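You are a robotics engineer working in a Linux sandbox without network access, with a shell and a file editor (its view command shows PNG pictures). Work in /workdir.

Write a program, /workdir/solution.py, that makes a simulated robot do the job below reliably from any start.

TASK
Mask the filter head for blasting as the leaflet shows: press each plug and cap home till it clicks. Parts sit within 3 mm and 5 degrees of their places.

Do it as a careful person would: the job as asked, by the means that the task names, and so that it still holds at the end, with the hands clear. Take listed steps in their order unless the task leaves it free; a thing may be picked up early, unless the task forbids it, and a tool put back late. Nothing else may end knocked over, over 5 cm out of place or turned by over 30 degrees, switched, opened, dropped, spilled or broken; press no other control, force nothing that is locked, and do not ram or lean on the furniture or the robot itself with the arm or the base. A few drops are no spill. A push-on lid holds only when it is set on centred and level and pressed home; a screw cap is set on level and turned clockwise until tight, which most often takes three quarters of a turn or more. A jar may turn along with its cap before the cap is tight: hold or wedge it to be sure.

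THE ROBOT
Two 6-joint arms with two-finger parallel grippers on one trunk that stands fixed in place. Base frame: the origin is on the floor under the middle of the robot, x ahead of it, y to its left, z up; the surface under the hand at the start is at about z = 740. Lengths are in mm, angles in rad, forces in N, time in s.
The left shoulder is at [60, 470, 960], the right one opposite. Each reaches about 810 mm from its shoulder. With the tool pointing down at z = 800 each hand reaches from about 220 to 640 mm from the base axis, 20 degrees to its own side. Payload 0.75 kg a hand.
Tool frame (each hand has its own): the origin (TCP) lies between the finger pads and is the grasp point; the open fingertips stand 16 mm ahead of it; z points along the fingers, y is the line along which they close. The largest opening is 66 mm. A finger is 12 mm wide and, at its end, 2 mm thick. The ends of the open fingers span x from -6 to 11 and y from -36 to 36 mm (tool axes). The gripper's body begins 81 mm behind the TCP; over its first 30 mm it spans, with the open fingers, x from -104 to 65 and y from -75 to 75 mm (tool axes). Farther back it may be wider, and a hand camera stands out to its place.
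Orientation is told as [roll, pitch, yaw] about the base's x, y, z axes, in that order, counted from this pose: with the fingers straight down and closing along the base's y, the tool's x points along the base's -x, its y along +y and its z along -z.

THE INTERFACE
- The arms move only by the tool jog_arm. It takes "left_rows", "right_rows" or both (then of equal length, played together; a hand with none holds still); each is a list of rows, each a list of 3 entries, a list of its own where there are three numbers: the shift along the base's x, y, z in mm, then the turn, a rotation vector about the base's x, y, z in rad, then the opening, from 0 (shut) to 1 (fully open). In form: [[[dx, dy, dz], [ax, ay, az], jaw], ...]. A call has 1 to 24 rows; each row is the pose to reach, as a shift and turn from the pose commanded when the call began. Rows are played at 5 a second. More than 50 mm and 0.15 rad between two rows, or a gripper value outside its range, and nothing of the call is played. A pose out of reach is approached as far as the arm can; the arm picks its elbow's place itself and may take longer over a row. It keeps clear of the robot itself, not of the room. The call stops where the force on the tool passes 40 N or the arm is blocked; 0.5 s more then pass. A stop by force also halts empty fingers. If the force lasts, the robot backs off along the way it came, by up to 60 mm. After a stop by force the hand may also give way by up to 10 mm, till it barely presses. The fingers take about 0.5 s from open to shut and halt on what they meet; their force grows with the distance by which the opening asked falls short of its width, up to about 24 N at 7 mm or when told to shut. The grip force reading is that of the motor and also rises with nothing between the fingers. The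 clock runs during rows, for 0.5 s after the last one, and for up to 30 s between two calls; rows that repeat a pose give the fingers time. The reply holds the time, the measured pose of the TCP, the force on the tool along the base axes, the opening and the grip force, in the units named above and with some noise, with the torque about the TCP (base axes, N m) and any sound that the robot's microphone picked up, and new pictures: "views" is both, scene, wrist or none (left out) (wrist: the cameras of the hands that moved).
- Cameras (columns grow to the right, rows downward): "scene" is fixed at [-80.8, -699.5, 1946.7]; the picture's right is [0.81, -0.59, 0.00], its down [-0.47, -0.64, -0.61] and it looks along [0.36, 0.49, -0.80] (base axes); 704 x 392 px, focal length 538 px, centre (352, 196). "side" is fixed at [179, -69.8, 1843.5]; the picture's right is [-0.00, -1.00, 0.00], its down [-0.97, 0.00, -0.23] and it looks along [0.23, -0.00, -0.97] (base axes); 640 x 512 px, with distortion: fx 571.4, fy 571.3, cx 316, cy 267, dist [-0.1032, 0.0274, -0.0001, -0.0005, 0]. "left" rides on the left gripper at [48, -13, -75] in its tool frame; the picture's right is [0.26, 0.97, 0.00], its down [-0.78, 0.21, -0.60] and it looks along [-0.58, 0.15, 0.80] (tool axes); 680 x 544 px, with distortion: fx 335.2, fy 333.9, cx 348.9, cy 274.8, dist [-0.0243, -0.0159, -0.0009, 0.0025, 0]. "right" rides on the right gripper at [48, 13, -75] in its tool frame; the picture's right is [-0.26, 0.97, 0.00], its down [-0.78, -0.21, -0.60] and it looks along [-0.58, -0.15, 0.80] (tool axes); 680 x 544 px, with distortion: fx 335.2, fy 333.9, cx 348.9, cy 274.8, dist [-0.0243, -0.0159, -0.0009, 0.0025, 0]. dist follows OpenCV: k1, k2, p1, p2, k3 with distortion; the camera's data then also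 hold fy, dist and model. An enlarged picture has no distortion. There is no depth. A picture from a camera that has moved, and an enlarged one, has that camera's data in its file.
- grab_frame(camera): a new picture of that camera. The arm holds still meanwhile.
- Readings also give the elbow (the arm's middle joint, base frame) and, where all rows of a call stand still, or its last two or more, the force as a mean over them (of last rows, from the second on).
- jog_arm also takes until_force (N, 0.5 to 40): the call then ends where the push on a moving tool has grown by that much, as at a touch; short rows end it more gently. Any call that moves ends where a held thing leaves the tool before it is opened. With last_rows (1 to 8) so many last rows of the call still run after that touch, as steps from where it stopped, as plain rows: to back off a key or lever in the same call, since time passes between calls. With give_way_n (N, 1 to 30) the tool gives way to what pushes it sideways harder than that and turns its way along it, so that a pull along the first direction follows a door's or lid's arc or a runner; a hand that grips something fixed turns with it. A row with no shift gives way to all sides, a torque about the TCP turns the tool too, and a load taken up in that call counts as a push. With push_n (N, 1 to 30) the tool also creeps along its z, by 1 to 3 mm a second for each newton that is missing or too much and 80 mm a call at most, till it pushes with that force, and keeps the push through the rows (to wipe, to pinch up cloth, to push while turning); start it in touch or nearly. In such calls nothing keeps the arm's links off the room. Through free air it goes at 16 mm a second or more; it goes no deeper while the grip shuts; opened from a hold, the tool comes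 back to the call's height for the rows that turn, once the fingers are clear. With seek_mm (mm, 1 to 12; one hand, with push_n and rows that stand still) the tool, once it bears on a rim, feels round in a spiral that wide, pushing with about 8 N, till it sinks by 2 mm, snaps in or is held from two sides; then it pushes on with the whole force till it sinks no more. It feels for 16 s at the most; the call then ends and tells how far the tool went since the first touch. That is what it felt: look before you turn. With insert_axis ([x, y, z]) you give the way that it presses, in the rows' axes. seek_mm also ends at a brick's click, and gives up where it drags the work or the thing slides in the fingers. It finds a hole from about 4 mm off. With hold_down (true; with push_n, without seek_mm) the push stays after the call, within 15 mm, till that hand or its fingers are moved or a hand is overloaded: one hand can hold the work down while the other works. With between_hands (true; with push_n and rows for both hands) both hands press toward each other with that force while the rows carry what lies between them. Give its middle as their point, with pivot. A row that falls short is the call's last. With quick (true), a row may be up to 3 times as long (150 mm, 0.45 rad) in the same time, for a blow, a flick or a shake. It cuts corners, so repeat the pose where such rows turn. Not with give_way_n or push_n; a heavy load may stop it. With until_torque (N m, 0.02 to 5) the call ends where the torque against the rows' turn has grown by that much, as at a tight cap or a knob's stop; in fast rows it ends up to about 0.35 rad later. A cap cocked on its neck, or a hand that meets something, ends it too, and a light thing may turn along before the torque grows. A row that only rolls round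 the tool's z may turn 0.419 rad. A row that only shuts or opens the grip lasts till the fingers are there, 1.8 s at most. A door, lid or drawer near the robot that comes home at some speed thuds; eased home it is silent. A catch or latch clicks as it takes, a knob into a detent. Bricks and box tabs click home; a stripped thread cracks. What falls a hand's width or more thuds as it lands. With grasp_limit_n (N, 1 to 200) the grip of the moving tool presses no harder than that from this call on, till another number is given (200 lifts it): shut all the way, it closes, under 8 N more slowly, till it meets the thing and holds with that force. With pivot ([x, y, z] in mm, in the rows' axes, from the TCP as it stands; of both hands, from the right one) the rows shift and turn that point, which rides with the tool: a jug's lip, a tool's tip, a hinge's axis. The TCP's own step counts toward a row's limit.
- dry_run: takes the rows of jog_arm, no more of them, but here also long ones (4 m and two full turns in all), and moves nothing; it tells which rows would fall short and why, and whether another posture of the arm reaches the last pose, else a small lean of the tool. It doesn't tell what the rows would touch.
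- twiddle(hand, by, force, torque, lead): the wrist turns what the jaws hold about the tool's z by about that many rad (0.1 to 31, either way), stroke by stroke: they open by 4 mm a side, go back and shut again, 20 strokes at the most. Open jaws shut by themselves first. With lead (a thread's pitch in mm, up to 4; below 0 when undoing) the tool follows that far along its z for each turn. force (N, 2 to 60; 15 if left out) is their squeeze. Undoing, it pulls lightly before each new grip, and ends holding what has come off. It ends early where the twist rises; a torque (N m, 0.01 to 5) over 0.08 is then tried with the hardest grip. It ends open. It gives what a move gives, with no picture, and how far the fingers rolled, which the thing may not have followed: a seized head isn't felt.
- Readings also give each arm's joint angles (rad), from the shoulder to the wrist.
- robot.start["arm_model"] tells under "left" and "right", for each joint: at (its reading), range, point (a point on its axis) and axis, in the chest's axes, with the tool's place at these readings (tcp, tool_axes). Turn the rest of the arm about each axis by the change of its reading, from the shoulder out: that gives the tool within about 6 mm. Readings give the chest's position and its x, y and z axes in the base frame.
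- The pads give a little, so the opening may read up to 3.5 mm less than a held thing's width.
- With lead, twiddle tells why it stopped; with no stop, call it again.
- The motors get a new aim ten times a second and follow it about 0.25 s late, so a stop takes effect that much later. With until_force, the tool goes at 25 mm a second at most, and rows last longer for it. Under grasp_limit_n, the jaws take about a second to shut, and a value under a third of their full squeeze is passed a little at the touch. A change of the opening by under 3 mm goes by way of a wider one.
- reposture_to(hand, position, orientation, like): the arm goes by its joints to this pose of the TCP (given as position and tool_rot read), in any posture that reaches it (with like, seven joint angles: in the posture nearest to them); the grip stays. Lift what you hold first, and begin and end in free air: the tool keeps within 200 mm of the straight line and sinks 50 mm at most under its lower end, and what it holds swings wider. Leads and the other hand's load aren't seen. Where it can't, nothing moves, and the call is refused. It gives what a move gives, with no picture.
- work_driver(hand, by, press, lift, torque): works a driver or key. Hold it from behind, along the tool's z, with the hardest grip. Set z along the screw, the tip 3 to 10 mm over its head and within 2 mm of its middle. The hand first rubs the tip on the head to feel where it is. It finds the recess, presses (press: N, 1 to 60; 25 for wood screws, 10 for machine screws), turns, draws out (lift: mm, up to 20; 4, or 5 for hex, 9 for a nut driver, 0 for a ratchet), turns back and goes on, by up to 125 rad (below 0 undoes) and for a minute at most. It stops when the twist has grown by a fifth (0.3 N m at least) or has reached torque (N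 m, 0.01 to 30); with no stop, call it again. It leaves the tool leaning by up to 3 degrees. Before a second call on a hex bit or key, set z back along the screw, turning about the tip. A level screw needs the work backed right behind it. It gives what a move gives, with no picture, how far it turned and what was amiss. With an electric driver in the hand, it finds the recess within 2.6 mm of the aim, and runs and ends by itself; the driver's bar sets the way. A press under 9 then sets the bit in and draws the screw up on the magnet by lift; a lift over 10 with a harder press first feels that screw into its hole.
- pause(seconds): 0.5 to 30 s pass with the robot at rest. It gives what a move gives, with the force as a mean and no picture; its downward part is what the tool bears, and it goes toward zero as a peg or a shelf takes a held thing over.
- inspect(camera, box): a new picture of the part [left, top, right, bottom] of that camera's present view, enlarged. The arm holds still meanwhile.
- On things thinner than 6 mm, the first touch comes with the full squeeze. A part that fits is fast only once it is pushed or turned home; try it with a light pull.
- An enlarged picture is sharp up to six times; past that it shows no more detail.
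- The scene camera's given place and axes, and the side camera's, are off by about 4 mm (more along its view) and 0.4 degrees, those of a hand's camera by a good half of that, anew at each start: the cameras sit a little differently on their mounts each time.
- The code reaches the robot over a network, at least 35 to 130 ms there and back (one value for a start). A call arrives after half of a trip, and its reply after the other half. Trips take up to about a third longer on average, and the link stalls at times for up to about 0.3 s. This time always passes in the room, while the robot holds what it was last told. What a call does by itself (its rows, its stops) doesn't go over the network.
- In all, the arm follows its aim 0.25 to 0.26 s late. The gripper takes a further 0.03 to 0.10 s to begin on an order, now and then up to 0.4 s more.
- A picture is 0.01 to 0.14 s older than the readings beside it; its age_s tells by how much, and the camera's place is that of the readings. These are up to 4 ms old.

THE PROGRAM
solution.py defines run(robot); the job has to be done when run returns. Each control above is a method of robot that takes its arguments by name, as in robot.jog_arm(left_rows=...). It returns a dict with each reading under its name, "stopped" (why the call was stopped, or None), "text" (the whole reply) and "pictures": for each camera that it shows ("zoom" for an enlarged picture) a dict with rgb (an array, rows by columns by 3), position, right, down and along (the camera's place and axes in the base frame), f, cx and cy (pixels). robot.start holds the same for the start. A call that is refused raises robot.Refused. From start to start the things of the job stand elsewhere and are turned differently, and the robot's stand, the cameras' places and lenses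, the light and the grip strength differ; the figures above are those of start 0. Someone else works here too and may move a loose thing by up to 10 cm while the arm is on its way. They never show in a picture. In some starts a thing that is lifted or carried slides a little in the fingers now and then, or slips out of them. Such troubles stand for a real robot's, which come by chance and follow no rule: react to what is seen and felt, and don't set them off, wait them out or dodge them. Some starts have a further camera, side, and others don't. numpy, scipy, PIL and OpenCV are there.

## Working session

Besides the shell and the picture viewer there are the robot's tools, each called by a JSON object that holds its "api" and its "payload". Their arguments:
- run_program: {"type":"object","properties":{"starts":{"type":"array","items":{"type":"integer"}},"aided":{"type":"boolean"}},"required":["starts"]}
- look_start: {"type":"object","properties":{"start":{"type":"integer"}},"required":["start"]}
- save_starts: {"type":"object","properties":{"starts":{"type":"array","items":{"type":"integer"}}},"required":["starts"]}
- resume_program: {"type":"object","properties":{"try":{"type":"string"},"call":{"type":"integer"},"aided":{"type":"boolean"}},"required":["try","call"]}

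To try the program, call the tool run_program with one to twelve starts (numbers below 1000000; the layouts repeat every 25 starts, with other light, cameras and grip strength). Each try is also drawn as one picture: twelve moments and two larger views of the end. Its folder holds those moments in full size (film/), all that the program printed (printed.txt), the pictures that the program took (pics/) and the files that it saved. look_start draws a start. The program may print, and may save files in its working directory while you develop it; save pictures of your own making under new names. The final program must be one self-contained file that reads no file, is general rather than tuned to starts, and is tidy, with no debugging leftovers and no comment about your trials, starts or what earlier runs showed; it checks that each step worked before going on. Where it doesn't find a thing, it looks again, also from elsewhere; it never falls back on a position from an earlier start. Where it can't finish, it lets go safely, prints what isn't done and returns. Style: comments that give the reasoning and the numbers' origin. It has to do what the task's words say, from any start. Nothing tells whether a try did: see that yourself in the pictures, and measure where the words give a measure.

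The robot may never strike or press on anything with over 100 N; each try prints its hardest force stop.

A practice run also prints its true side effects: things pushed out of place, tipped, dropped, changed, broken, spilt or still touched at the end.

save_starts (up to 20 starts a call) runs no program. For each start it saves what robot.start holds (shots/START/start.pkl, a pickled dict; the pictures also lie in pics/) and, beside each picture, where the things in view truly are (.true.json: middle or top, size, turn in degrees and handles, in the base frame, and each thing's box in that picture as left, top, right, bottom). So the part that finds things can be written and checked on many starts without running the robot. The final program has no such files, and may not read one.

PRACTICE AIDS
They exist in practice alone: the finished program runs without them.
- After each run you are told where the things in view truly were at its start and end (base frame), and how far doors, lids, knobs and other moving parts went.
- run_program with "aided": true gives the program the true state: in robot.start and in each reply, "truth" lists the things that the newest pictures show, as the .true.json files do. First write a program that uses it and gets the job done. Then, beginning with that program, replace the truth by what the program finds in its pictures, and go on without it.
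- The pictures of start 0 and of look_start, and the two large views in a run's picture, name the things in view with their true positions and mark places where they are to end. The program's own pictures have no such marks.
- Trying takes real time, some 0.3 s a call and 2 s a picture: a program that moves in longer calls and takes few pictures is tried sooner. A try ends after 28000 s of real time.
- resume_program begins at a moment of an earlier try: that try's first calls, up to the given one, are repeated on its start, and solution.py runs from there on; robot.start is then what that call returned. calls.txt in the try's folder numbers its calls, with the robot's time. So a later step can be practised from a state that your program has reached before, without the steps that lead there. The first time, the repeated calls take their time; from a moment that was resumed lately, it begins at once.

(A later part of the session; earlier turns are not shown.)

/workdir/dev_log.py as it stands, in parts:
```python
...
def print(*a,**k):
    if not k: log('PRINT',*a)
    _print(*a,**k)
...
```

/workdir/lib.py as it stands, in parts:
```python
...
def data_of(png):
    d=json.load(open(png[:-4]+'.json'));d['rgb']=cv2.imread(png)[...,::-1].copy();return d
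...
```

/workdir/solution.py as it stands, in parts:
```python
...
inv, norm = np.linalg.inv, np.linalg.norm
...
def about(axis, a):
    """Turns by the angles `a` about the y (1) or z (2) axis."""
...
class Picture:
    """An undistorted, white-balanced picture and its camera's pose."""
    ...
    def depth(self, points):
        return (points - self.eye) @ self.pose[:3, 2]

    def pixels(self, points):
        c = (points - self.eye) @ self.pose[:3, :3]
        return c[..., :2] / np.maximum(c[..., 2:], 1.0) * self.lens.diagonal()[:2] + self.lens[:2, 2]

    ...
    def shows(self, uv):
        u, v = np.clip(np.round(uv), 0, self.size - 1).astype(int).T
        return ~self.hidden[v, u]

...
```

View /workdir/v/a.png

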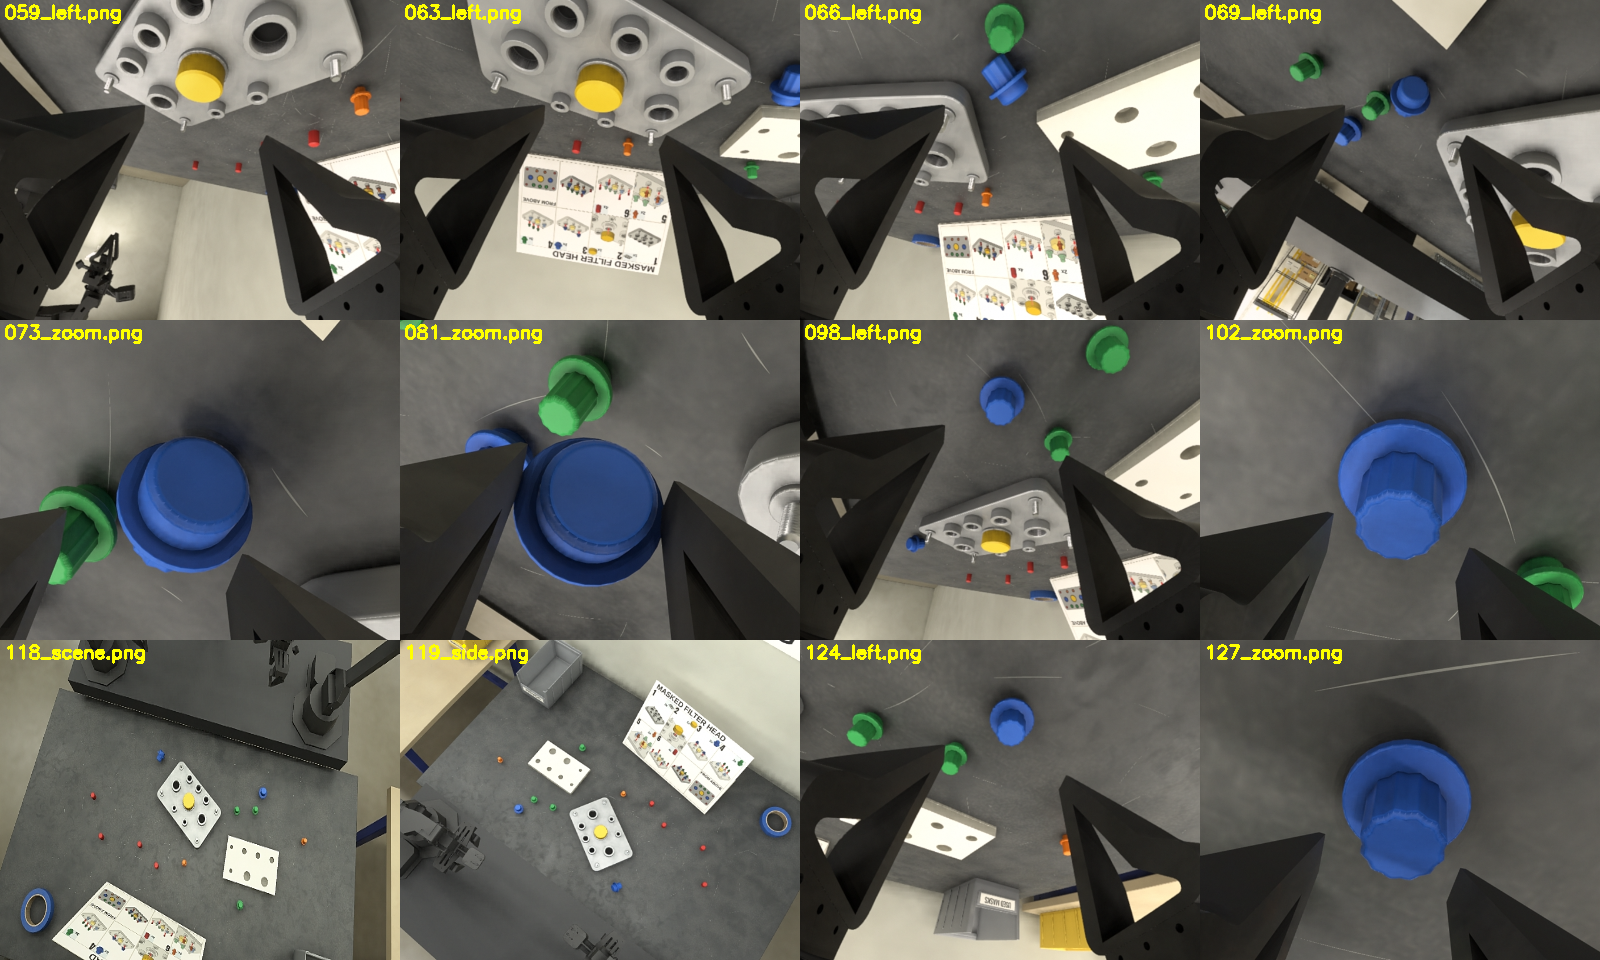

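{"api": "run_program", "payload": {"starts": [26298,27224,300000,310001,320002,330003,350005,360006,370007,380008,390009,400010], "aided": false}}

```text
start 26298: the program ran to its end; ended at 705 s after 429 calls; force stops 0; side effects: none; picture: runs/037_start26298/film.png
truly, at the start (base frame, mm): filter head middle [518.0, -63.0, 761.0], turned -3.0 degrees; yellow spigot cap middle [492.0, -202.0, 750.0], turned 169.0 degrees; blue masking plug middle [607.0, 270.0, 756.0], turned -14.0 degrees; blue masking plug middle [369.0, 83.0, 756.0], turned -68.0 degrees; green masking plug middle [549.0, 454.0, 756.0], turned 117.0 degrees; green masking plug middle [630.0, 117.0, 756.0], turned 71.0 degrees; green masking plug middle [573.0, 56.0, 756.0], turned -176.0 degrees; orange masking plug middle [535.0, 124.0, 749.0], turned 48.0 degrees; orange masking plug middle [370.0, 443.0, 756.0], turned -117.0 degrees; red stud cap middle [398.0, -282.0, 752.0], turned -57.0 degrees; red stud cap middle [445.0, -281.0, 752.0], turned -61.0 degrees; red stud cap middle [360.0, -110.0, 752.0], turned 165.0 degrees; red stud cap middle [629.0, -294.0, 752.0], turned -43.0 degrees; plug block middle [496.0, 269.0, 749.0], turned -82.0 degrees
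truly, at the end (base frame, mm): filter head middle [517.0, -62.0, 761.0], turned -3.0 degrees; yellow spigot cap middle [517.0, -62.0, 777.0], turned 177.0 degrees; blue masking plug middle [443.0, -58.0, 781.0], turned -47.0 degrees; blue masking plug middle [591.0, -65.0, 781.0], turned -88.0 degrees; green masking plug middle [471.0, -5.0, 781.0], turned 67.0 degrees; green masking plug middle [519.0, -4.0, 781.0], turned 67.0 degrees; green masking plug middle [567.0, -10.0, 781.0], turned 179.0 degrees; orange masking plug middle [544.0, -118.0, 781.0], turned 45.0 degrees; orange masking plug middle [484.0, -115.0, 781.0], turned 102.0 degrees; red stud cap middle [412.0, -115.0, 777.0], turned -37.0 degrees; red stud cap middle [418.0, 1.0, 777.0], turned -27.0 degrees; red stud cap middle [616.0, -124.0, 777.0], turned 171.0 degrees; red stud cap middle [621.0, -9.0, 777.0], turned 32.0 degrees; plug block middle [496.0, 269.0, 749.0], turned -82.0 degrees
After 6 parts: the orange plug isn't seen in the fingers
After 6 parts: the orange plug isn't seen in the fingers
All plugs and caps are home.

start 27224: the program ran to its end; ended at 654 s after 386 calls; force stops 0; side effects: none; picture: runs/037_start27224/film.png
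truly, at the start (base frame, mm): filter head middle [543.0, 19.0, 761.0], turned -72.0 degrees; yellow spigot cap middle [439.0, -176.0, 750.0], turned -127.0 degrees; blue masking plug middle [371.0, 367.0, 756.0], turned 55.0 degrees; blue masking plug middle [563.0, 350.0, 758.0], turned 53.0 degrees; green masking plug middle [388.0, 153.0, 756.0], turned -28.0 degrees; green masking plug middle [369.0, 255.0, 751.0], turned -100.0 degrees; green masking plug middle [620.0, 206.0, 756.0], turned -158.0 degrees; orange masking plug middle [604.0, 251.0, 756.0], turned -179.0 degrees; orange masking plug middle [429.0, 495.0, 749.0], turned 139.0 degrees; red stud cap middle [687.0, -169.0, 752.0], turned 176.0 degrees; red stud cap middle [586.0, -262.0, 752.0], turned 51.0 degrees; red stud cap middle [404.0, -108.0, 752.0], turned 137.0 degrees; red stud cap middle [353.0, -229.0, 752.0], turned 134.0 degrees; plug block middle [486.0, 331.0, 749.0], turned -90.0 degrees
truly, at the end (base frame, mm): filter head middle [543.0, 19.0, 761.0], turned -72.0 degrees; yellow spigot cap middle [543.0, 19.0, 777.0], turned -54.0 degrees; blue masking plug middle [520.0, 90.0, 781.0], turned 36.0 degrees; blue masking plug middle [565.0, -51.0, 781.0], turned 2.0 degrees; green masking plug middle [579.0, 81.0, 781.0], turned -67.0 degrees; green masking plug middle [609.0, -10.0, 781.0], turned 114.0 degrees; green masking plug middle [598.0, 37.0, 781.0], turned 162.0 degrees; orange masking plug middle [500.0, -26.0, 781.0], turned 151.0 degrees; orange masking plug middle [481.0, 31.0, 781.0], turned -175.0 degrees; red stud cap middle [629.0, -60.0, 777.0], turned 163.0 degrees; red stud cap middle [456.0, 98.0, 777.0], turned 136.0 degrees; red stud cap middle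 [566.0, 134.0, 777.0], turned 162.0 degrees; red stud cap middle [519.0, -96.0, 777.0], turned 130.0 degrees; plug block middle [483.0, 332.0, 749.0], turned -89.0 degrees
All plugs and caps are home.

start 300000: the program ran to its end; ended at 591 s after 363 calls; force stops 0; side effects: none; picture: runs/037_start300000/film.png
truly, at the start (base frame, mm): filter head middle [455.0, -17.0, 761.0], turned 171.0 degrees; yellow spigot cap middle [585.0, -256.0, 750.0], turned 173.0 degrees; blue masking plug middle [549.0, 365.0, 756.0], turned 63.0 degrees; blue masking plug middle [361.0, 178.0, 756.0], turned -175.0 degrees; green masking plug middle [378.0, 285.0, 756.0], turned -27.0 degrees; green masking plug middle [638.0, 335.0, 756.0], turned -76.0 degrees; green masking plug middle [674.0, 257.0, 756.0], turned 12.0 degrees; orange masking plug middle [619.0, -91.0, 756.0], turned -23.0 degrees; orange masking plug middle [670.0, 116.0, 756.0], turned 106.0 degrees; red stud cap middle [517.0, -142.0, 752.0], turned 88.0 degrees; red stud cap middle [469.0, -520.0, 752.0], turned 52.0 degrees; red stud cap middle [555.0, -418.0, 752.0], turned -112.0 degrees; red stud cap middle [417.0, -260.0, 752.0], turned -158.0 degrees; plug block middle [536.0, 231.0, 749.0], turned -90.0 degrees
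truly, at the end (base frame, mm): filter head middle [455.0, -17.0, 761.0], turned 171.0 degrees; yellow spigot cap middle [455.0, -17.0, 777.0], turned -157.0 degrees; blue masking plug middle [528.0, -29.0, 781.0], turned -24.0 degrees; blue masking plug middle [382.0, -5.0, 781.0], turned 175.0 degrees; green masking plug middle [399.0, -63.0, 781.0], turned -77.0 degrees; green masking plug middle [446.0, -74.0, 781.0], turned -125.0 degrees; green masking plug middle [494.0, -78.0, 781.0], turned -18.0 degrees; orange masking plug middle [434.0, 42.0, 781.0], turned -5.0 degrees; orange masking plug middle [493.0, 32.0, 781.0], turned 126.0 degrees; red stud cap middle [565.0, 24.0, 777.0], turned 30.0 degrees; red stud cap middle [345.0, -58.0, 777.0], turned 110.0 degrees; red stud cap middle [546.0, -91.0, 777.0], turned -82.0 degrees; red stud cap middle [363.0, 56.0, 777.0], turned -135.0 degrees; plug block middle [536.0, 231.0, 749.0], turned -90.0 degrees
All plugs and caps are home.

start 310001: the program ran to its end; ended at 616 s after 372 calls; force stops 0; side effects: none; picture: runs/037_start310001/film.png
truly, at the start (base frame, mm): filter head middle [420.0, 98.0, 761.0], turned -176.0 degrees; yellow spigot cap middle [419.0, -142.0, 750.0], turned -24.0 degrees; blue masking plug middle [343.0, 408.0, 756.0], turned 140.0 degrees; blue masking plug middle [316.0, 478.0, 756.0], turned 138.0 degrees; green masking plug middle [493.0, 232.0, 756.0], turned 156.0 degrees; green masking plug middle [384.0, 280.0, 756.0], turned -47.0 degrees; green masking plug middle [610.0, 500.0, 756.0], turned -1.0 degrees; orange masking plug middle [324.0, 313.0, 756.0], turned 32.0 degrees; orange masking plug middle [551.0, -51.0,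 756.0], turned 79.0 degrees; red stud cap middle [586.0, 18.0, 752.0], turned -90.0 degrees; red stud cap middle [407.0, -310.0, 752.0], turned -180.0 degrees; red stud cap middle [486.0, -225.0, 752.0], turned -150.0 degrees; red stud cap middle [586.0, -309.0, 752.0], turned -70.0 degrees; plug block middle [486.0, 381.0, 749.0], turned -90.0 degrees
truly, at the end (base frame, mm): filter head middle [420.0, 97.0, 761.0], turned -176.0 degrees; yellow spigot cap middle [420.0, 97.0, 777.0], turned 32.0 degrees; blue masking plug middle [346.0, 92.0, 781.0], turned 86.0 degrees; blue masking plug middle [494.0, 103.0, 781.0], turned 103.0 degrees; green masking plug middle [472.0, 47.0, 781.0], turned 142.0 degrees; green masking plug middle [376.0, 40.0, 781.0], turned -47.0 degrees; green masking plug middle [425.0, 40.0, 781.0], turned -57.0 degrees; orange masking plug middle [446.0, 154.0, 781.0], turned 13.0 degrees; orange masking plug middle [386.0, 150.0, 781.0], turned 95.0 degrees; red stud cap middle [518.0, 163.0, 777.0], turned -128.0 degrees; red stud cap middle [323.0, 32.0, 777.0], turned -133.0 degrees; red stud cap middle [314.0, 148.0, 777.0], turned -136.0 degrees; red stud cap middle [526.0, 47.0, 777.0], turned -81.0 degrees; plug block middle [486.0, 381.0, 749.0], turned -90.0 degrees
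All plugs and caps are home.

start 320002: the program ran to its end; ended at 677 s after 396 calls; force stops 0; side effects: none; picture: runs/037_start320002/film.png
truly, at the start (base frame, mm): filter head middle [571.0, -8.0, 761.0], turned -88.0 degrees; yellow spigot cap middle [482.0, -188.0, 750.0], turned 28.0 degrees; blue masking plug middle [504.0, 448.0, 756.0], turned 77.0 degrees; blue masking plug middle [314.0, 307.0, 756.0], turned 173.0 degrees; green masking plug middle [668.0, 396.0, 756.0], turned -34.0 degrees; green masking plug middle [416.0, 150.0, 756.0], turned 81.0 degrees; green masking plug middle [396.0, 33.0, 756.0], turned -140.0 degrees; orange masking plug middle [557.0, 434.0, 756.0], turned 167.0 degrees; orange masking plug middle [654.0, 151.0, 756.0], turned 5.0 degrees; red stud cap middle [576.0, -249.0, 752.0], turned -89.0 degrees; red stud cap middle [451.0, -55.0, 752.0], turned -40.0 degrees; red stud cap middle [636.0, -326.0, 752.0], turned 168.0 degrees; red stud cap middle [707.0, -214.0, 752.0], turned 0.0 degrees; plug block middle [536.0, 281.0, 749.0], turned -90.0 degrees
truly, at the end (base frame, mm): filter head middle [570.0, -8.0, 761.0], turned -88.0 degrees; yellow spigot cap middle [570.0, -8.0, 777.0], turned 105.0 degrees; blue masking plug middle [573.0, -82.0, 781.0], turned -17.0 degrees; blue masking plug middle [568.0, 66.0, 781.0], turned 108.0 degrees; green masking plug middle [623.0, 42.0, 781.0], turned -101.0 degrees; green masking plug middle [626.0, -54.0, 781.0], turned 64.0 degrees; green masking plug middle [628.0, -6.0, 781.0], turned 154.0 degrees; orange masking plug middle [514.0, 20.0, 781.0], turned 150.0 degrees; orange masking plug middle [516.0, -40.0, 781.0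], turned -17.0 degrees; red stud cap middle [516.0, -112.0, 777.0], turned -75.0 degrees; red stud cap middle [625.0, 96.0, 777.0], turned -27.0 degrees; red stud cap middle [631.0, -108.0, 777.0], turned -153.0 degrees; red stud cap middle [509.0, 92.0, 777.0], turned 40.0 degrees; plug block middle [536.0, 281.0, 749.0], turned -90.0 degrees
All plugs and caps are home.

start 330003: the program ran to its end; ended at 646 s after 398 calls; force stops 0; side effects: none; picture: runs/037_start330003/film.png
truly, at the start (base frame, mm): filter head middle [495.0, -150.0, 761.0], turned -90.0 degrees; yellow spigot cap middle [442.0, -470.0, 750.0], turned 149.0 degrees; blue masking plug middle [623.0, -12.0, 756.0], turned 129.0 degrees; blue masking plug middle [502.0, 303.0, 756.0], turned 155.0 degrees; green masking plug middle [328.0, -46.0, 756.0], turned 152.0 degrees; green masking plug middle [634.0, 46.0, 756.0], turned -130.0 degrees; green masking plug middle [629.0, -121.0, 756.0], turned -167.0 degrees; orange masking plug middle [330.0, -132.0, 756.0], turned -113.0 degrees; orange masking plug middle [340.0, -183.0, 756.0], turned -17.0 degrees; red stud cap middle [483.0, -312.0, 752.0], turned 158.0 degrees; red stud cap middle [556.0, -319.0, 752.0], turned 2.0 degrees; red stud cap middle [589.0, -404.0, 752.0], turned 97.0 degrees; red stud cap middle [361.0, -281.0, 752.0], turned 28.0 degrees; plug block middle [486.0, 132.0, 749.0], turned -90.0 degrees
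truly, at the end (base frame, mm): filter head middle [495.0, -150.0, 761.0], turned -90.0 degrees; yellow spigot cap middle [495.0, -150.0, 777.0], turned -156.0 degrees; blue masking plug middle [495.0, -224.0, 781.0], turned 46.0 degrees; blue masking plug middle [495.0, -76.0, 781.0], turned 57.0 degrees; green masking plug middle [549.0, -198.0, 781.0], turned 122.0 degrees; green masking plug middle [549.0, -102.0, 781.0], turned -126.0 degrees; green masking plug middle [553.0, -150.0, 781.0], turned -169.0 degrees; orange masking plug middle [440.0, -120.0, 781.0], turned -125.0 degrees; orange masking plug middle [440.0, -180.0, 781.0], turned -24.0 degrees; red stud cap middle [437.0, -252.0, 777.0], turned 170.0 degrees; red stud cap middle [553.0, -252.0, 777.0], turned 13.0 degrees; red stud cap middle [553.0, -48.0, 777.0], turned 126.0 degrees; red stud cap middle [437.0, -48.0, 777.0], turned 34.0 degrees
After 5 parts: as the green plug sits in the fingers, its place is out of reach
All plugs and caps are home.

start 350005: the program ran to its end; ended at 631 s after 373 calls; force stops 0; side effects: none; picture: runs/037_start350005/film.png
truly, at the start (base frame, mm): filter head middle [503.0, 113.0, 761.0], turned -91.0 degrees; yellow spigot cap middle [491.0, -197.0, 750.0], turned 109.0 degrees; blue masking plug middle [606.0, 375.0, 756.0], turned 50.0 degrees; blue masking plug middle [705.0, 432.0, 756.0], turned 151.0 degrees; green masking plug middle [622.0, 449.0, 756.0], turned -113.0 degrees; green masking plug middle [266.0, 278.0, 756.0], turned -157.0 degrees; green masking plug middle [338.0, 164.0, 756.0], turned -14.0 degrees; orange masking plug middle [364.0, 110.0, 756.0], turned -164.0 degrees; orange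 masking plug middle [614.0, 157.0, 756.0], turned 175.0 degrees; red stud cap middle [463.0, -139.0, 752.0], turned 163.0 degrees; red stud cap middle [512.0, -106.0, 752.0], turned -55.0 degrees; red stud cap middle [517.0, -63.0, 752.0], turned 150.0 degrees; red stud cap middle [311.0, -155.0, 752.0], turned -176.0 degrees; plug block middle [486.0, 431.0, 749.0], turned -90.0 degrees
truly, at the end (base frame, mm): filter head middle [502.0, 113.0, 761.0], turned -91.0 degrees; yellow spigot cap middle [502.0, 113.0, 777.0], turned 49.0 degrees; blue masking plug middle [503.0, 187.0, 781.0], turned 29.0 degrees; blue masking plug middle [501.0, 39.0, 781.0], turned 102.0 degrees; green masking plug middle [556.0, 65.0, 781.0], turned -147.0 degrees; green masking plug middle [560.0, 112.0, 781.0], turned -87.0 degrees; green masking plug middle [557.0, 161.0, 781.0], turned 3.0 degrees; orange masking plug middle [447.0, 84.0, 781.0], turned -153.0 degrees; orange masking plug middle [448.0, 144.0, 781.0], turned 162.0 degrees; red stud cap middle [443.0, 12.0, 777.0], turned 172.0 degrees; red stud cap middle [559.0, 10.0, 777.0], turned 10.0 degrees; red stud cap middle [562.0, 214.0, 777.0], turned 100.0 degrees; red stud cap middle [446.0, 216.0, 777.0], turned 178.0 degrees; plug block middle [486.0, 431.0, 749.0], turned -90.0 degrees
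After 2 parts: the blue plug has moved
All plugs and caps are home.

start 360006: the program ran to its end; ended at 852 s after 499 calls; force stops 0; side effects: none; picture: runs/037_start360006/film.png
truly, at the start (base frame, mm): filter head middle [573.0, -7.0, 761.0], turned -80.0 degrees; yellow spigot cap middle [410.0, -79.0, 750.0], turned 41.0 degrees; blue masking plug middle [363.0, 345.0, 756.0], turned 118.0 degrees; blue masking plug middle [616.0, 293.0, 756.0], turned 15.0 degrees; green masking plug middle [674.0, 206.0, 756.0], turned 11.0 degrees; green masking plug middle [398.0, 330.0, 751.0], turned 110.0 degrees; green masking plug middle [332.0, 61.0, 756.0], turned 124.0 degrees; orange masking plug middle [395.0, -11.0, 756.0], turned -71.0 degrees; orange masking plug middle [404.0, 436.0, 756.0], turned 92.0 degrees; red stud cap middle [334.0, -239.0, 752.0], turned 128.0 degrees; red stud cap middle [559.0, -179.0, 752.0], turned -156.0 degrees; red stud cap middle [499.0, -274.0, 752.0], turned -37.0 degrees; red stud cap middle [609.0, -254.0, 752.0], turned 71.0 degrees; plug block middle [515.0, 272.0, 749.0], turned -92.0 degrees
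truly, at the end (base frame, mm): filter head middle [571.0, -8.0, 761.0], turned -80.0 degrees; yellow spigot cap middle [571.0, -8.0, 777.0], turned -18.0 degrees; blue masking plug middle [559.0, 65.0, 781.0], turned 154.0 degrees; blue masking plug middle [584.0, -80.0, 781.0], turned -44.0 degrees; green masking plug middle [629.0, 2.0, 781.0], turned -34.0 degrees; green masking plug middle [616.0, 49.0, 781.0], turned -168.0 degrees; green masking plug middle [633.0, -46.0, 781.0], turned 166.0 degrees; orange masking plug middle [522.0, -47.0, 781.0], turned 85.0 degrees; orange masking plug middle [512.0, 12.0, 781.0], turned 97.0 degrees; red stud cap middle [611.0, 103.0, 777.0], turned 139.0 degrees; red stud cap middle [646.0, -98.0, 777.0], turned -136.0 degrees; red stud cap middle [532.0, -118.0, 777.0], turned -35.0 degrees; red stud cap middle [497.0, 83.0, 777.0], turned 159.0 degrees; plug block middle [515.0, 272.0, 749.0], turned -92.0 degrees
After 6 parts: the orange plug isn't where it was seen
All plugs and caps are home.

start 370007: the program ran to its end; ended at 646 s after 405 calls; force stops 0; side effects: none; picture: runs/037_start370007/film.png
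truly, at the start (base frame, mm): filter head middle [536.0, -110.0, 761.0], turned -90.0 degrees; yellow spigot cap middle [326.0, -213.0, 750.0], turned -111.0 degrees; blue masking plug middle [630.0, 123.0, 756.0], turned 28.0 degrees; blue masking plug middle [310.0, 93.0, 756.0], turned 146.0 degrees; green masking plug middle [717.0, 366.0, 756.0], turned -90.0 degrees; green masking plug middle [431.0, 65.0, 756.0], turned 66.0 degrees; green masking plug middle [639.0, 454.0, 756.0], turned -89.0 degrees; orange masking plug middle [370.0, 269.0, 756.0], turned -70.0 degrees; orange masking plug middle [540.0, 66.0, 756.0], turned 62.0 degrees; red stud cap middle [384.0, -225.0, 752.0], turned -12.0 degrees; red stud cap middle [444.0, -471.0, 752.0], turned 66.0 degrees; red stud cap middle [505.0, -286.0, 752.0], turned -24.0 degrees; red stud cap middle [540.0, -372.0, 752.0], turned 104.0 degrees; plug block middle [536.0, 281.0, 749.0], turned -90.0 degrees
truly, at the end (base frame, mm): filter head middle [535.0, -110.0, 761.0], turned -90.0 degrees; yellow spigot cap middle [535.0, -110.0, 777.0], turned -119.0 degrees; blue masking plug middle [535.0, -36.0, 781.0], turned 8.0 degrees; blue masking plug middle [536.0, -184.0, 781.0], turned 119.0 degrees; green masking plug middle [593.0, -110.0, 781.0], turned -121.0 degrees; green masking plug middle [590.0, -158.0, 781.0], turned 38.0 degrees; green masking plug middle [589.0, -62.0, 781.0], turned 174.0 degrees; orange masking plug middle [480.0, -80.0, 781.0], turned -8.0 degrees; orange masking plug middle [481.0, -140.0, 781.0], turned -28.0 degrees; red stud cap middle [594.0, -212.0, 777.0], turned -43.0 degrees; red stud cap middle [478.0, -212.0, 777.0], turned 98.0 degrees; red stud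 cap middle [477.0, -8.0, 777.0], turned -4.0 degrees; red stud cap middle [593.0, -8.0, 777.0], turned -115.0 degrees; plug block middle [536.0, 281.0, 749.0], turned -90.0 degrees
All plugs and caps are home.

start 380008: the program ran to its end; ended at 699 s after 422 calls; force stops 0; side effects: none; picture: runs/037_start380008/film.png
truly, at the start (base frame, mm): filter head middle [569.0, -19.0, 761.0], turned -92.0 degrees; yellow spigot cap middle [484.0, -232.0, 750.0], turned -155.0 degrees; blue masking plug middle [720.0, 194.0, 756.0], turned -99.0 degrees; blue masking plug middle [309.0, 332.0, 756.0], turned -129.0 degrees; green masking plug middle [396.0, 294.0, 756.0], turned -176.0 degrees; green masking plug middle [648.0, 201.0, 756.0], turned 136.0 degrees; green masking plug middle [274.0, 116.0, 756.0], turned -103.0 degrees; orange masking plug middle [664.0, 397.0, 756.0], turned 58.0 degrees; orange masking plug middle [434.0, 49.0, 756.0], turned 118.0 degrees; red stud cap middle [389.0, -279.0, 752.0], turned -115.0 degrees; red stud cap middle [484.0, -372.0, 752.0], turned -111.0 degrees; red stud cap middle [681.0, -432.0, 752.0], turned -90.0 degrees; red stud cap middle [402.0, -38.0, 752.0], turned -11.0 degrees; plug block middle [536.0, 282.0, 749.0], turned -90.0 degrees
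truly, at the end (base frame, mm): filter head middle [569.0, -19.0, 761.0], turned -92.0 degrees; yellow spigot cap middle [569.0, -19.0, 777.0], turned -101.0 degrees; blue masking plug middle [567.0, -93.0, 781.0], turned -161.0 degrees; blue masking plug middle [571.0, 55.0, 781.0], turned 173.0 degrees; green masking plug middle [627.0, -21.0, 781.0], turned 94.0 degrees; green masking plug middle [625.0, 27.0, 781.0], turned 88.0 degrees; green masking plug middle [622.0, -69.0, 781.0], turned -150.0 degrees; orange masking plug middle [515.0, 12.0, 781.0], turned 17.0 degrees; orange masking plug middle [513.0, -48.0, 781.0], turned 104.0 degrees; red stud cap middle [508.0, -120.0, 777.0], turned -129.0 degrees; red stud cap middle [624.0, -123.0, 777.0], turned -55.0 degrees; red stud cap middle [514.0, 84.0, 777.0], turned -18.0 degrees; red stud cap middle [630.0, 81.0, 777.0], turned -21.0 degrees; plug block middle [536.0, 282.0, 749.0], turned -90.0 degrees
After 1 parts: the blue plug has moved
All plugs and caps are home.

start 390009: the program ran to its end; ended at 683 s after 412 calls; force stops 0; side effects: none; picture: runs/037_start390009/film.png
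truly, at the start (base frame, mm): filter head middle [530.0, -36.0, 761.0], turned -83.0 degrees; yellow spigot cap middle [433.0, -426.0, 750.0], turned 55.0 degrees; blue masking plug middle [559.0, 396.0, 756.0], turned -31.0 degrees; blue masking plug middle [661.0, 275.0, 756.0], turned -89.0 degrees; green masking plug middle [479.0, 428.0, 756.0], turned -87.0 degrees; green masking plug middle [697.0, 163.0, 756.0], turned -75.0 degrees; green masking plug middle [345.0, -40.0, 756.0], turned -170.0 degrees; orange masking plug middle [370.0, 56.0, 756.0], turned 12.0 degrees; orange masking plug middle [601.0, 214.0, 756.0], turned -100.0 degrees; red stud cap middle [516.0, -328.0, 752.0], turned -99.0 degrees; red stud cap middle [562.0, -204.0, 752.0], turned 138.0 degrees; red stud cap middle [497.0, -206.0, 752.0], turned -93.0 degrees; red stud cap middle [396.0, -303.0, 752.0], turned 105.0 degrees; plug block middle [486.0, 231.0, 749.0], turned -90.0 degrees
truly, at the end (base frame, mm): filter head middle [529.0, -36.0, 761.0], turned -83.0 degrees; yellow spigot cap middle [529.0, -36.0, 777.0], turned 129.0 degrees; blue masking plug middle [521.0, 37.0, 781.0], turned -64.0 degrees; blue masking plug middle [538.0, -110.0, 781.0], turned -53.0 degrees; green masking plug middle [578.0, 18.0, 781.0], turned 171.0 degrees; green masking plug middle [587.0, -29.0, 781.0], turned -110.0 degrees; green masking plug middle [589.0, -78.0, 781.0], turned -177.0 degrees; orange masking plug middle [471.0, -13.0, 781.0], turned 9.0 degrees; orange masking plug middle [478.0, -72.0, 781.0], turned -139.0 degrees; red stud cap middle [484.0, -144.0, 777.0], turned -79.0 degrees; red stud cap middle [460.0, 59.0, 777.0], turned 156.0 degrees; red stud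 cap middle [599.0, -131.0, 777.0], turned -89.0 degrees; red stud cap middle [575.0, 72.0, 777.0], turned 156.0 degrees; plug block middle [486.0, 231.0, 749.0], turned -90.0 degrees
After 1 parts: the blue plug has moved
All plugs and caps are home.

start 400010: the program ran to its end; ended at 635 s after 390 calls; force stops 0; side effects: none; picture: runs/037_start400010/film.png
truly, at the start (base frame, mm): filter head middle [499.0, 53.0, 761.0], turned -27.0 degrees; yellow spigot cap middle [579.0, -143.0, 750.0], turned 149.0 degrees; blue masking plug middle [666.0, 290.0, 756.0], turned -149.0 degrees; blue masking plug middle [378.0, 355.0, 756.0], turned -147.0 degrees; green masking plug middle [699.0, 350.0, 756.0], turned -80.0 degrees; green masking plug middle [589.0, 443.0, 756.0], turned 79.0 degrees; green masking plug middle [292.0, 410.0, 756.0], turned -74.0 degrees; orange masking plug middle [354.0, 206.0, 756.0], turned -3.0 degrees; orange masking plug middle [628.0, 392.0, 756.0], turned -91.0 degrees; red stud cap middle [612.0, -303.0, 752.0], turned -50.0 degrees; red stud cap middle [379.0, -200.0, 752.0], turned 109.0 degrees; red stud cap middle [516.0, -230.0, 752.0], turned -140.0 degrees; red stud cap middle [326.0, -207.0, 752.0], turned -166.0 degrees; plug block middle [486.0, 331.0, 749.0], turned -90.0 degrees
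truly, at the end (base frame, mm): filter head middle [498.0, 53.0, 761.0], turned -27.0 degrees; yellow spigot cap middle [498.0, 53.0, 777.0], turned 173.0 degrees; blue masking plug middle [564.0, 20.0, 781.0], turned 151.0 degrees; blue masking plug middle [432.0, 87.0, 781.0], turned -177.0 degrees; green masking plug middle [565.0, 80.0, 781.0], turned -132.0 degrees; green masking plug middle [524.0, 105.0, 781.0], turned 43.0 degrees; green masking plug middle [479.0, 123.0, 781.0], turned -107.0 degrees; orange masking plug middle [447.0, 18.0, 781.0], turned 6.0 degrees; orange masking plug middle [500.0, -9.0, 781.0], turned -126.0 degrees; red stud cap middle [433.0, 151.0, 777.0], turned 69.0 degrees; red stud cap middle [381.0, 47.0, 777.0], turned 142.0 degrees; red stud cap middle [563.0, -44.0, 777.0], turned -150.0 degrees; red stud cap middle [615.0, 59.0, 777.0], turned -126.0 degrees; plug block middle [486.0, 331.0, 749.0], turned -90.0 degrees
After 4 parts: the green plug has moved
All plugs and caps are home.
```

```bash
cd /workdir; python3 - <<'E'
import cv2,numpy as np,glob,os
d='runs/037_start26298/pics/'
f=[x for x in sorted(glob.glob(d+'*.png')) if not os.path.basename(x).startswith('000')]
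i=[k for k,x in enumerate(f) if 'scene' in x][1]
t=[]
for x in f[i-6:i+6]:
    im=cv2.resize(cv2.imread(x),(400,320));cv2.putText(im,os.path.basename(x),(4,18),0,0.6,(0,255,255),2);t.append(im)
cv2.imwrite('v/a.png',np.vstack([np.hstack(t[i:i+4]) for i in range(0,12,4)]))
E
```

```text
(no output)
```

View /workdir/v/a.png

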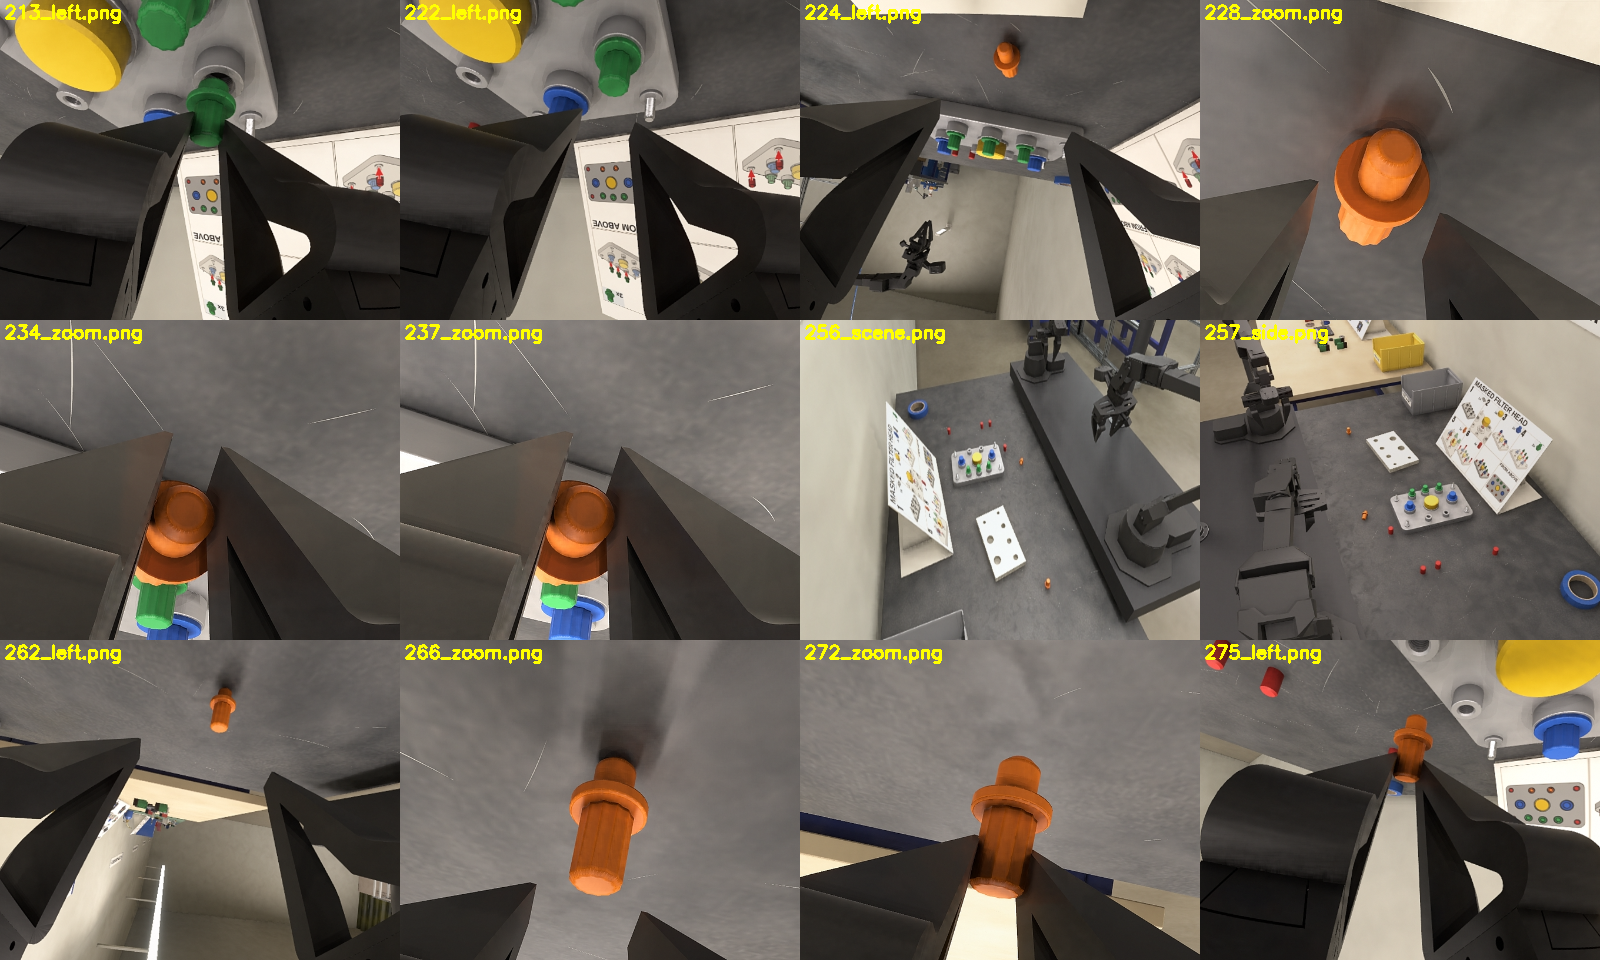

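```bash
cd /workdir && cmp solution.py runs/037_start400010/solution.py && cmp solution.py runs/036_start8704/solution.py && echo same file; python3 - <<'E'
import numpy as np,cv2,glob,solution as S
D={26298:"517 -62 -3|517 -62 443 -58 591 -65 471 -5 519 -4 567 -10 544 -118 484 -115 412 -115 418 1 616 -124 621 -9",
27224:"543 19 -72|543 19 520 90 565 -51 579 81 609 -10 598 37 500 -26 481 31 629 -60 456 98 566 134 519 -96",
300000:"455 -17 171|455 -17 528 -29 382 -5 399 -63 446 -74 494 -78 434 42 493 32 565 24 345 -58 546 -91 363 56",
310001:"420 97 -176|420 97 346 92 494 103 472 47 376 40 425 40 446 154 386 150 518 163 323 32 314 148 526 47",
320002:"570 -8 -88|570 -8 573 -82 568 66 623 42 626 -54 628 -6 514 20 516 -40 516 -112 625 96 631 -108 509 92",
330003:"495 -150 -90|495 -150 495 -224 495 -76 549 -198 549 -102 553 -150 440 -120 440 -180 437 -252 553 -252 553 -48 437 -48",
350005:"502 113 -91|502 113 503 187 501 39 556 65 560 112 557 161 447 84 448 144 443 12 559 10 562 214 446 216",
360006:"571 -8 -80|571 -8 559 65 584 -80 629 2 616 49 633 -46 522 -47 512 12 611 103 646 -98 532 -118 497 83",
370007:"535 -110 -90|535 -110 535 -36 536 -184 593 -110 590 -158 589 -62 480 -80 481 -140 594 -212 478 -212 477 -8 593 -8",
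380008:"569 -19 -92|569 -19 567 -93 571 55 627 -21 625 27 622 -69 515 12 513 -48 508 -120 624 -123 514 84 630 81",
390009:"529 -36 -83|529 -36 521 37 538 -110 578 18 587 -29 589 -78 471 -13 478 -72 484 -144 460 59 599 -131 575 72",
400010:"498 53 -27|498 53 564 20 432 87 565 80 524 105 479 123 447 18 500 -9 433 151 381 47 563 -44 615 59"}
t=[]
for s,v in D.items():
    h,p=[np.array(x.split(),float) for x in v.split('|')];p=(p.reshape(-1,2)-h[:2])@S.about(2,h[2]*S.DEG)[:2,:2];i=0;w=0
    for k in S.KINDS:
        q=p[i:i+len(k.seats)];i+=len(q);w=max(w,np.linalg.norm(q[:,None]-np.array(k.seats),axis=2).min(0).max())
    print(s,'worst seat offset %.1f mm'%w,end='; ')
    from lib import data_of
    best=None
    for cam in('scene','side'):
        f=sorted(glob.glob(f'runs/037_start{s}/pics/*_{cam}.png'))
        if f:
            d=data_of(f[-1]);pic=S.Picture(d);c=np.r_[h[:2],775];uv=pic.pixels(c);r=165*d['f']/pic.depth(c)
            if pic.shows(uv) and (best is None or r>best[0]): best=r,uv,d
    r,uv,d=best;im=cv2.resize(cv2.getRectSubPix(d['rgb'][...,::-1].copy(),(int(2*r),)*2,tuple(map(float,uv))),(260,260),interpolation=cv2.INTER_CUBIC)
    cv2.putText(im,str(s),(4,16),0,0.5,(0,255,255));t.append(im)
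cv2.imwrite('v/ends.png',np.vstack([np.hstack(t[:6]),np.hstack(t[6:])]))
E
```

```text
same file
26298 worst seat offset 1.3 mm; 27224 worst seat offset 0.9 mm; 300000 worst seat offset 1.0 mm; 310001 worst seat offset 1.3 mm; 320002 worst seat offset 0.7 mm; 330003 worst seat offset 0.0 mm; 350005 worst seat offset 1.3 mm; 360006 worst seat offset 1.0 mm; 370007 worst seat offset 1.0 mm; 380008 worst seat offset 1.2 mm; 390009 worst seat offset 1.3 mm; 400010 worst seat offset 1.1 mm; 
```

View /workdir/v/ends.png

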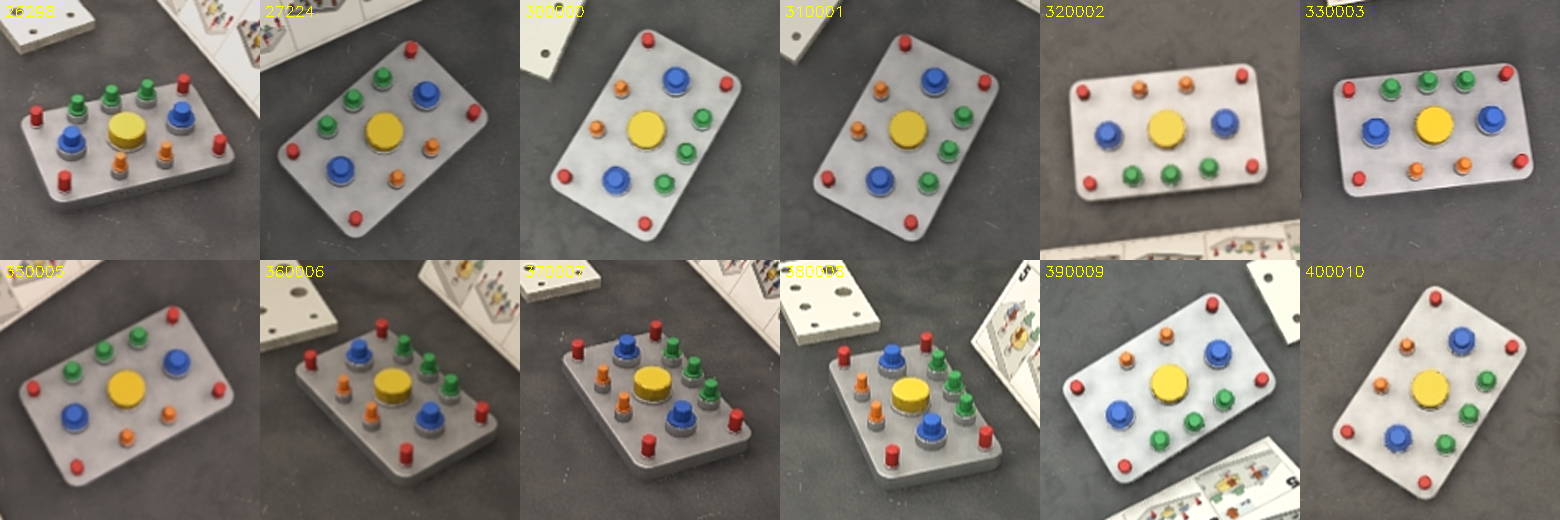

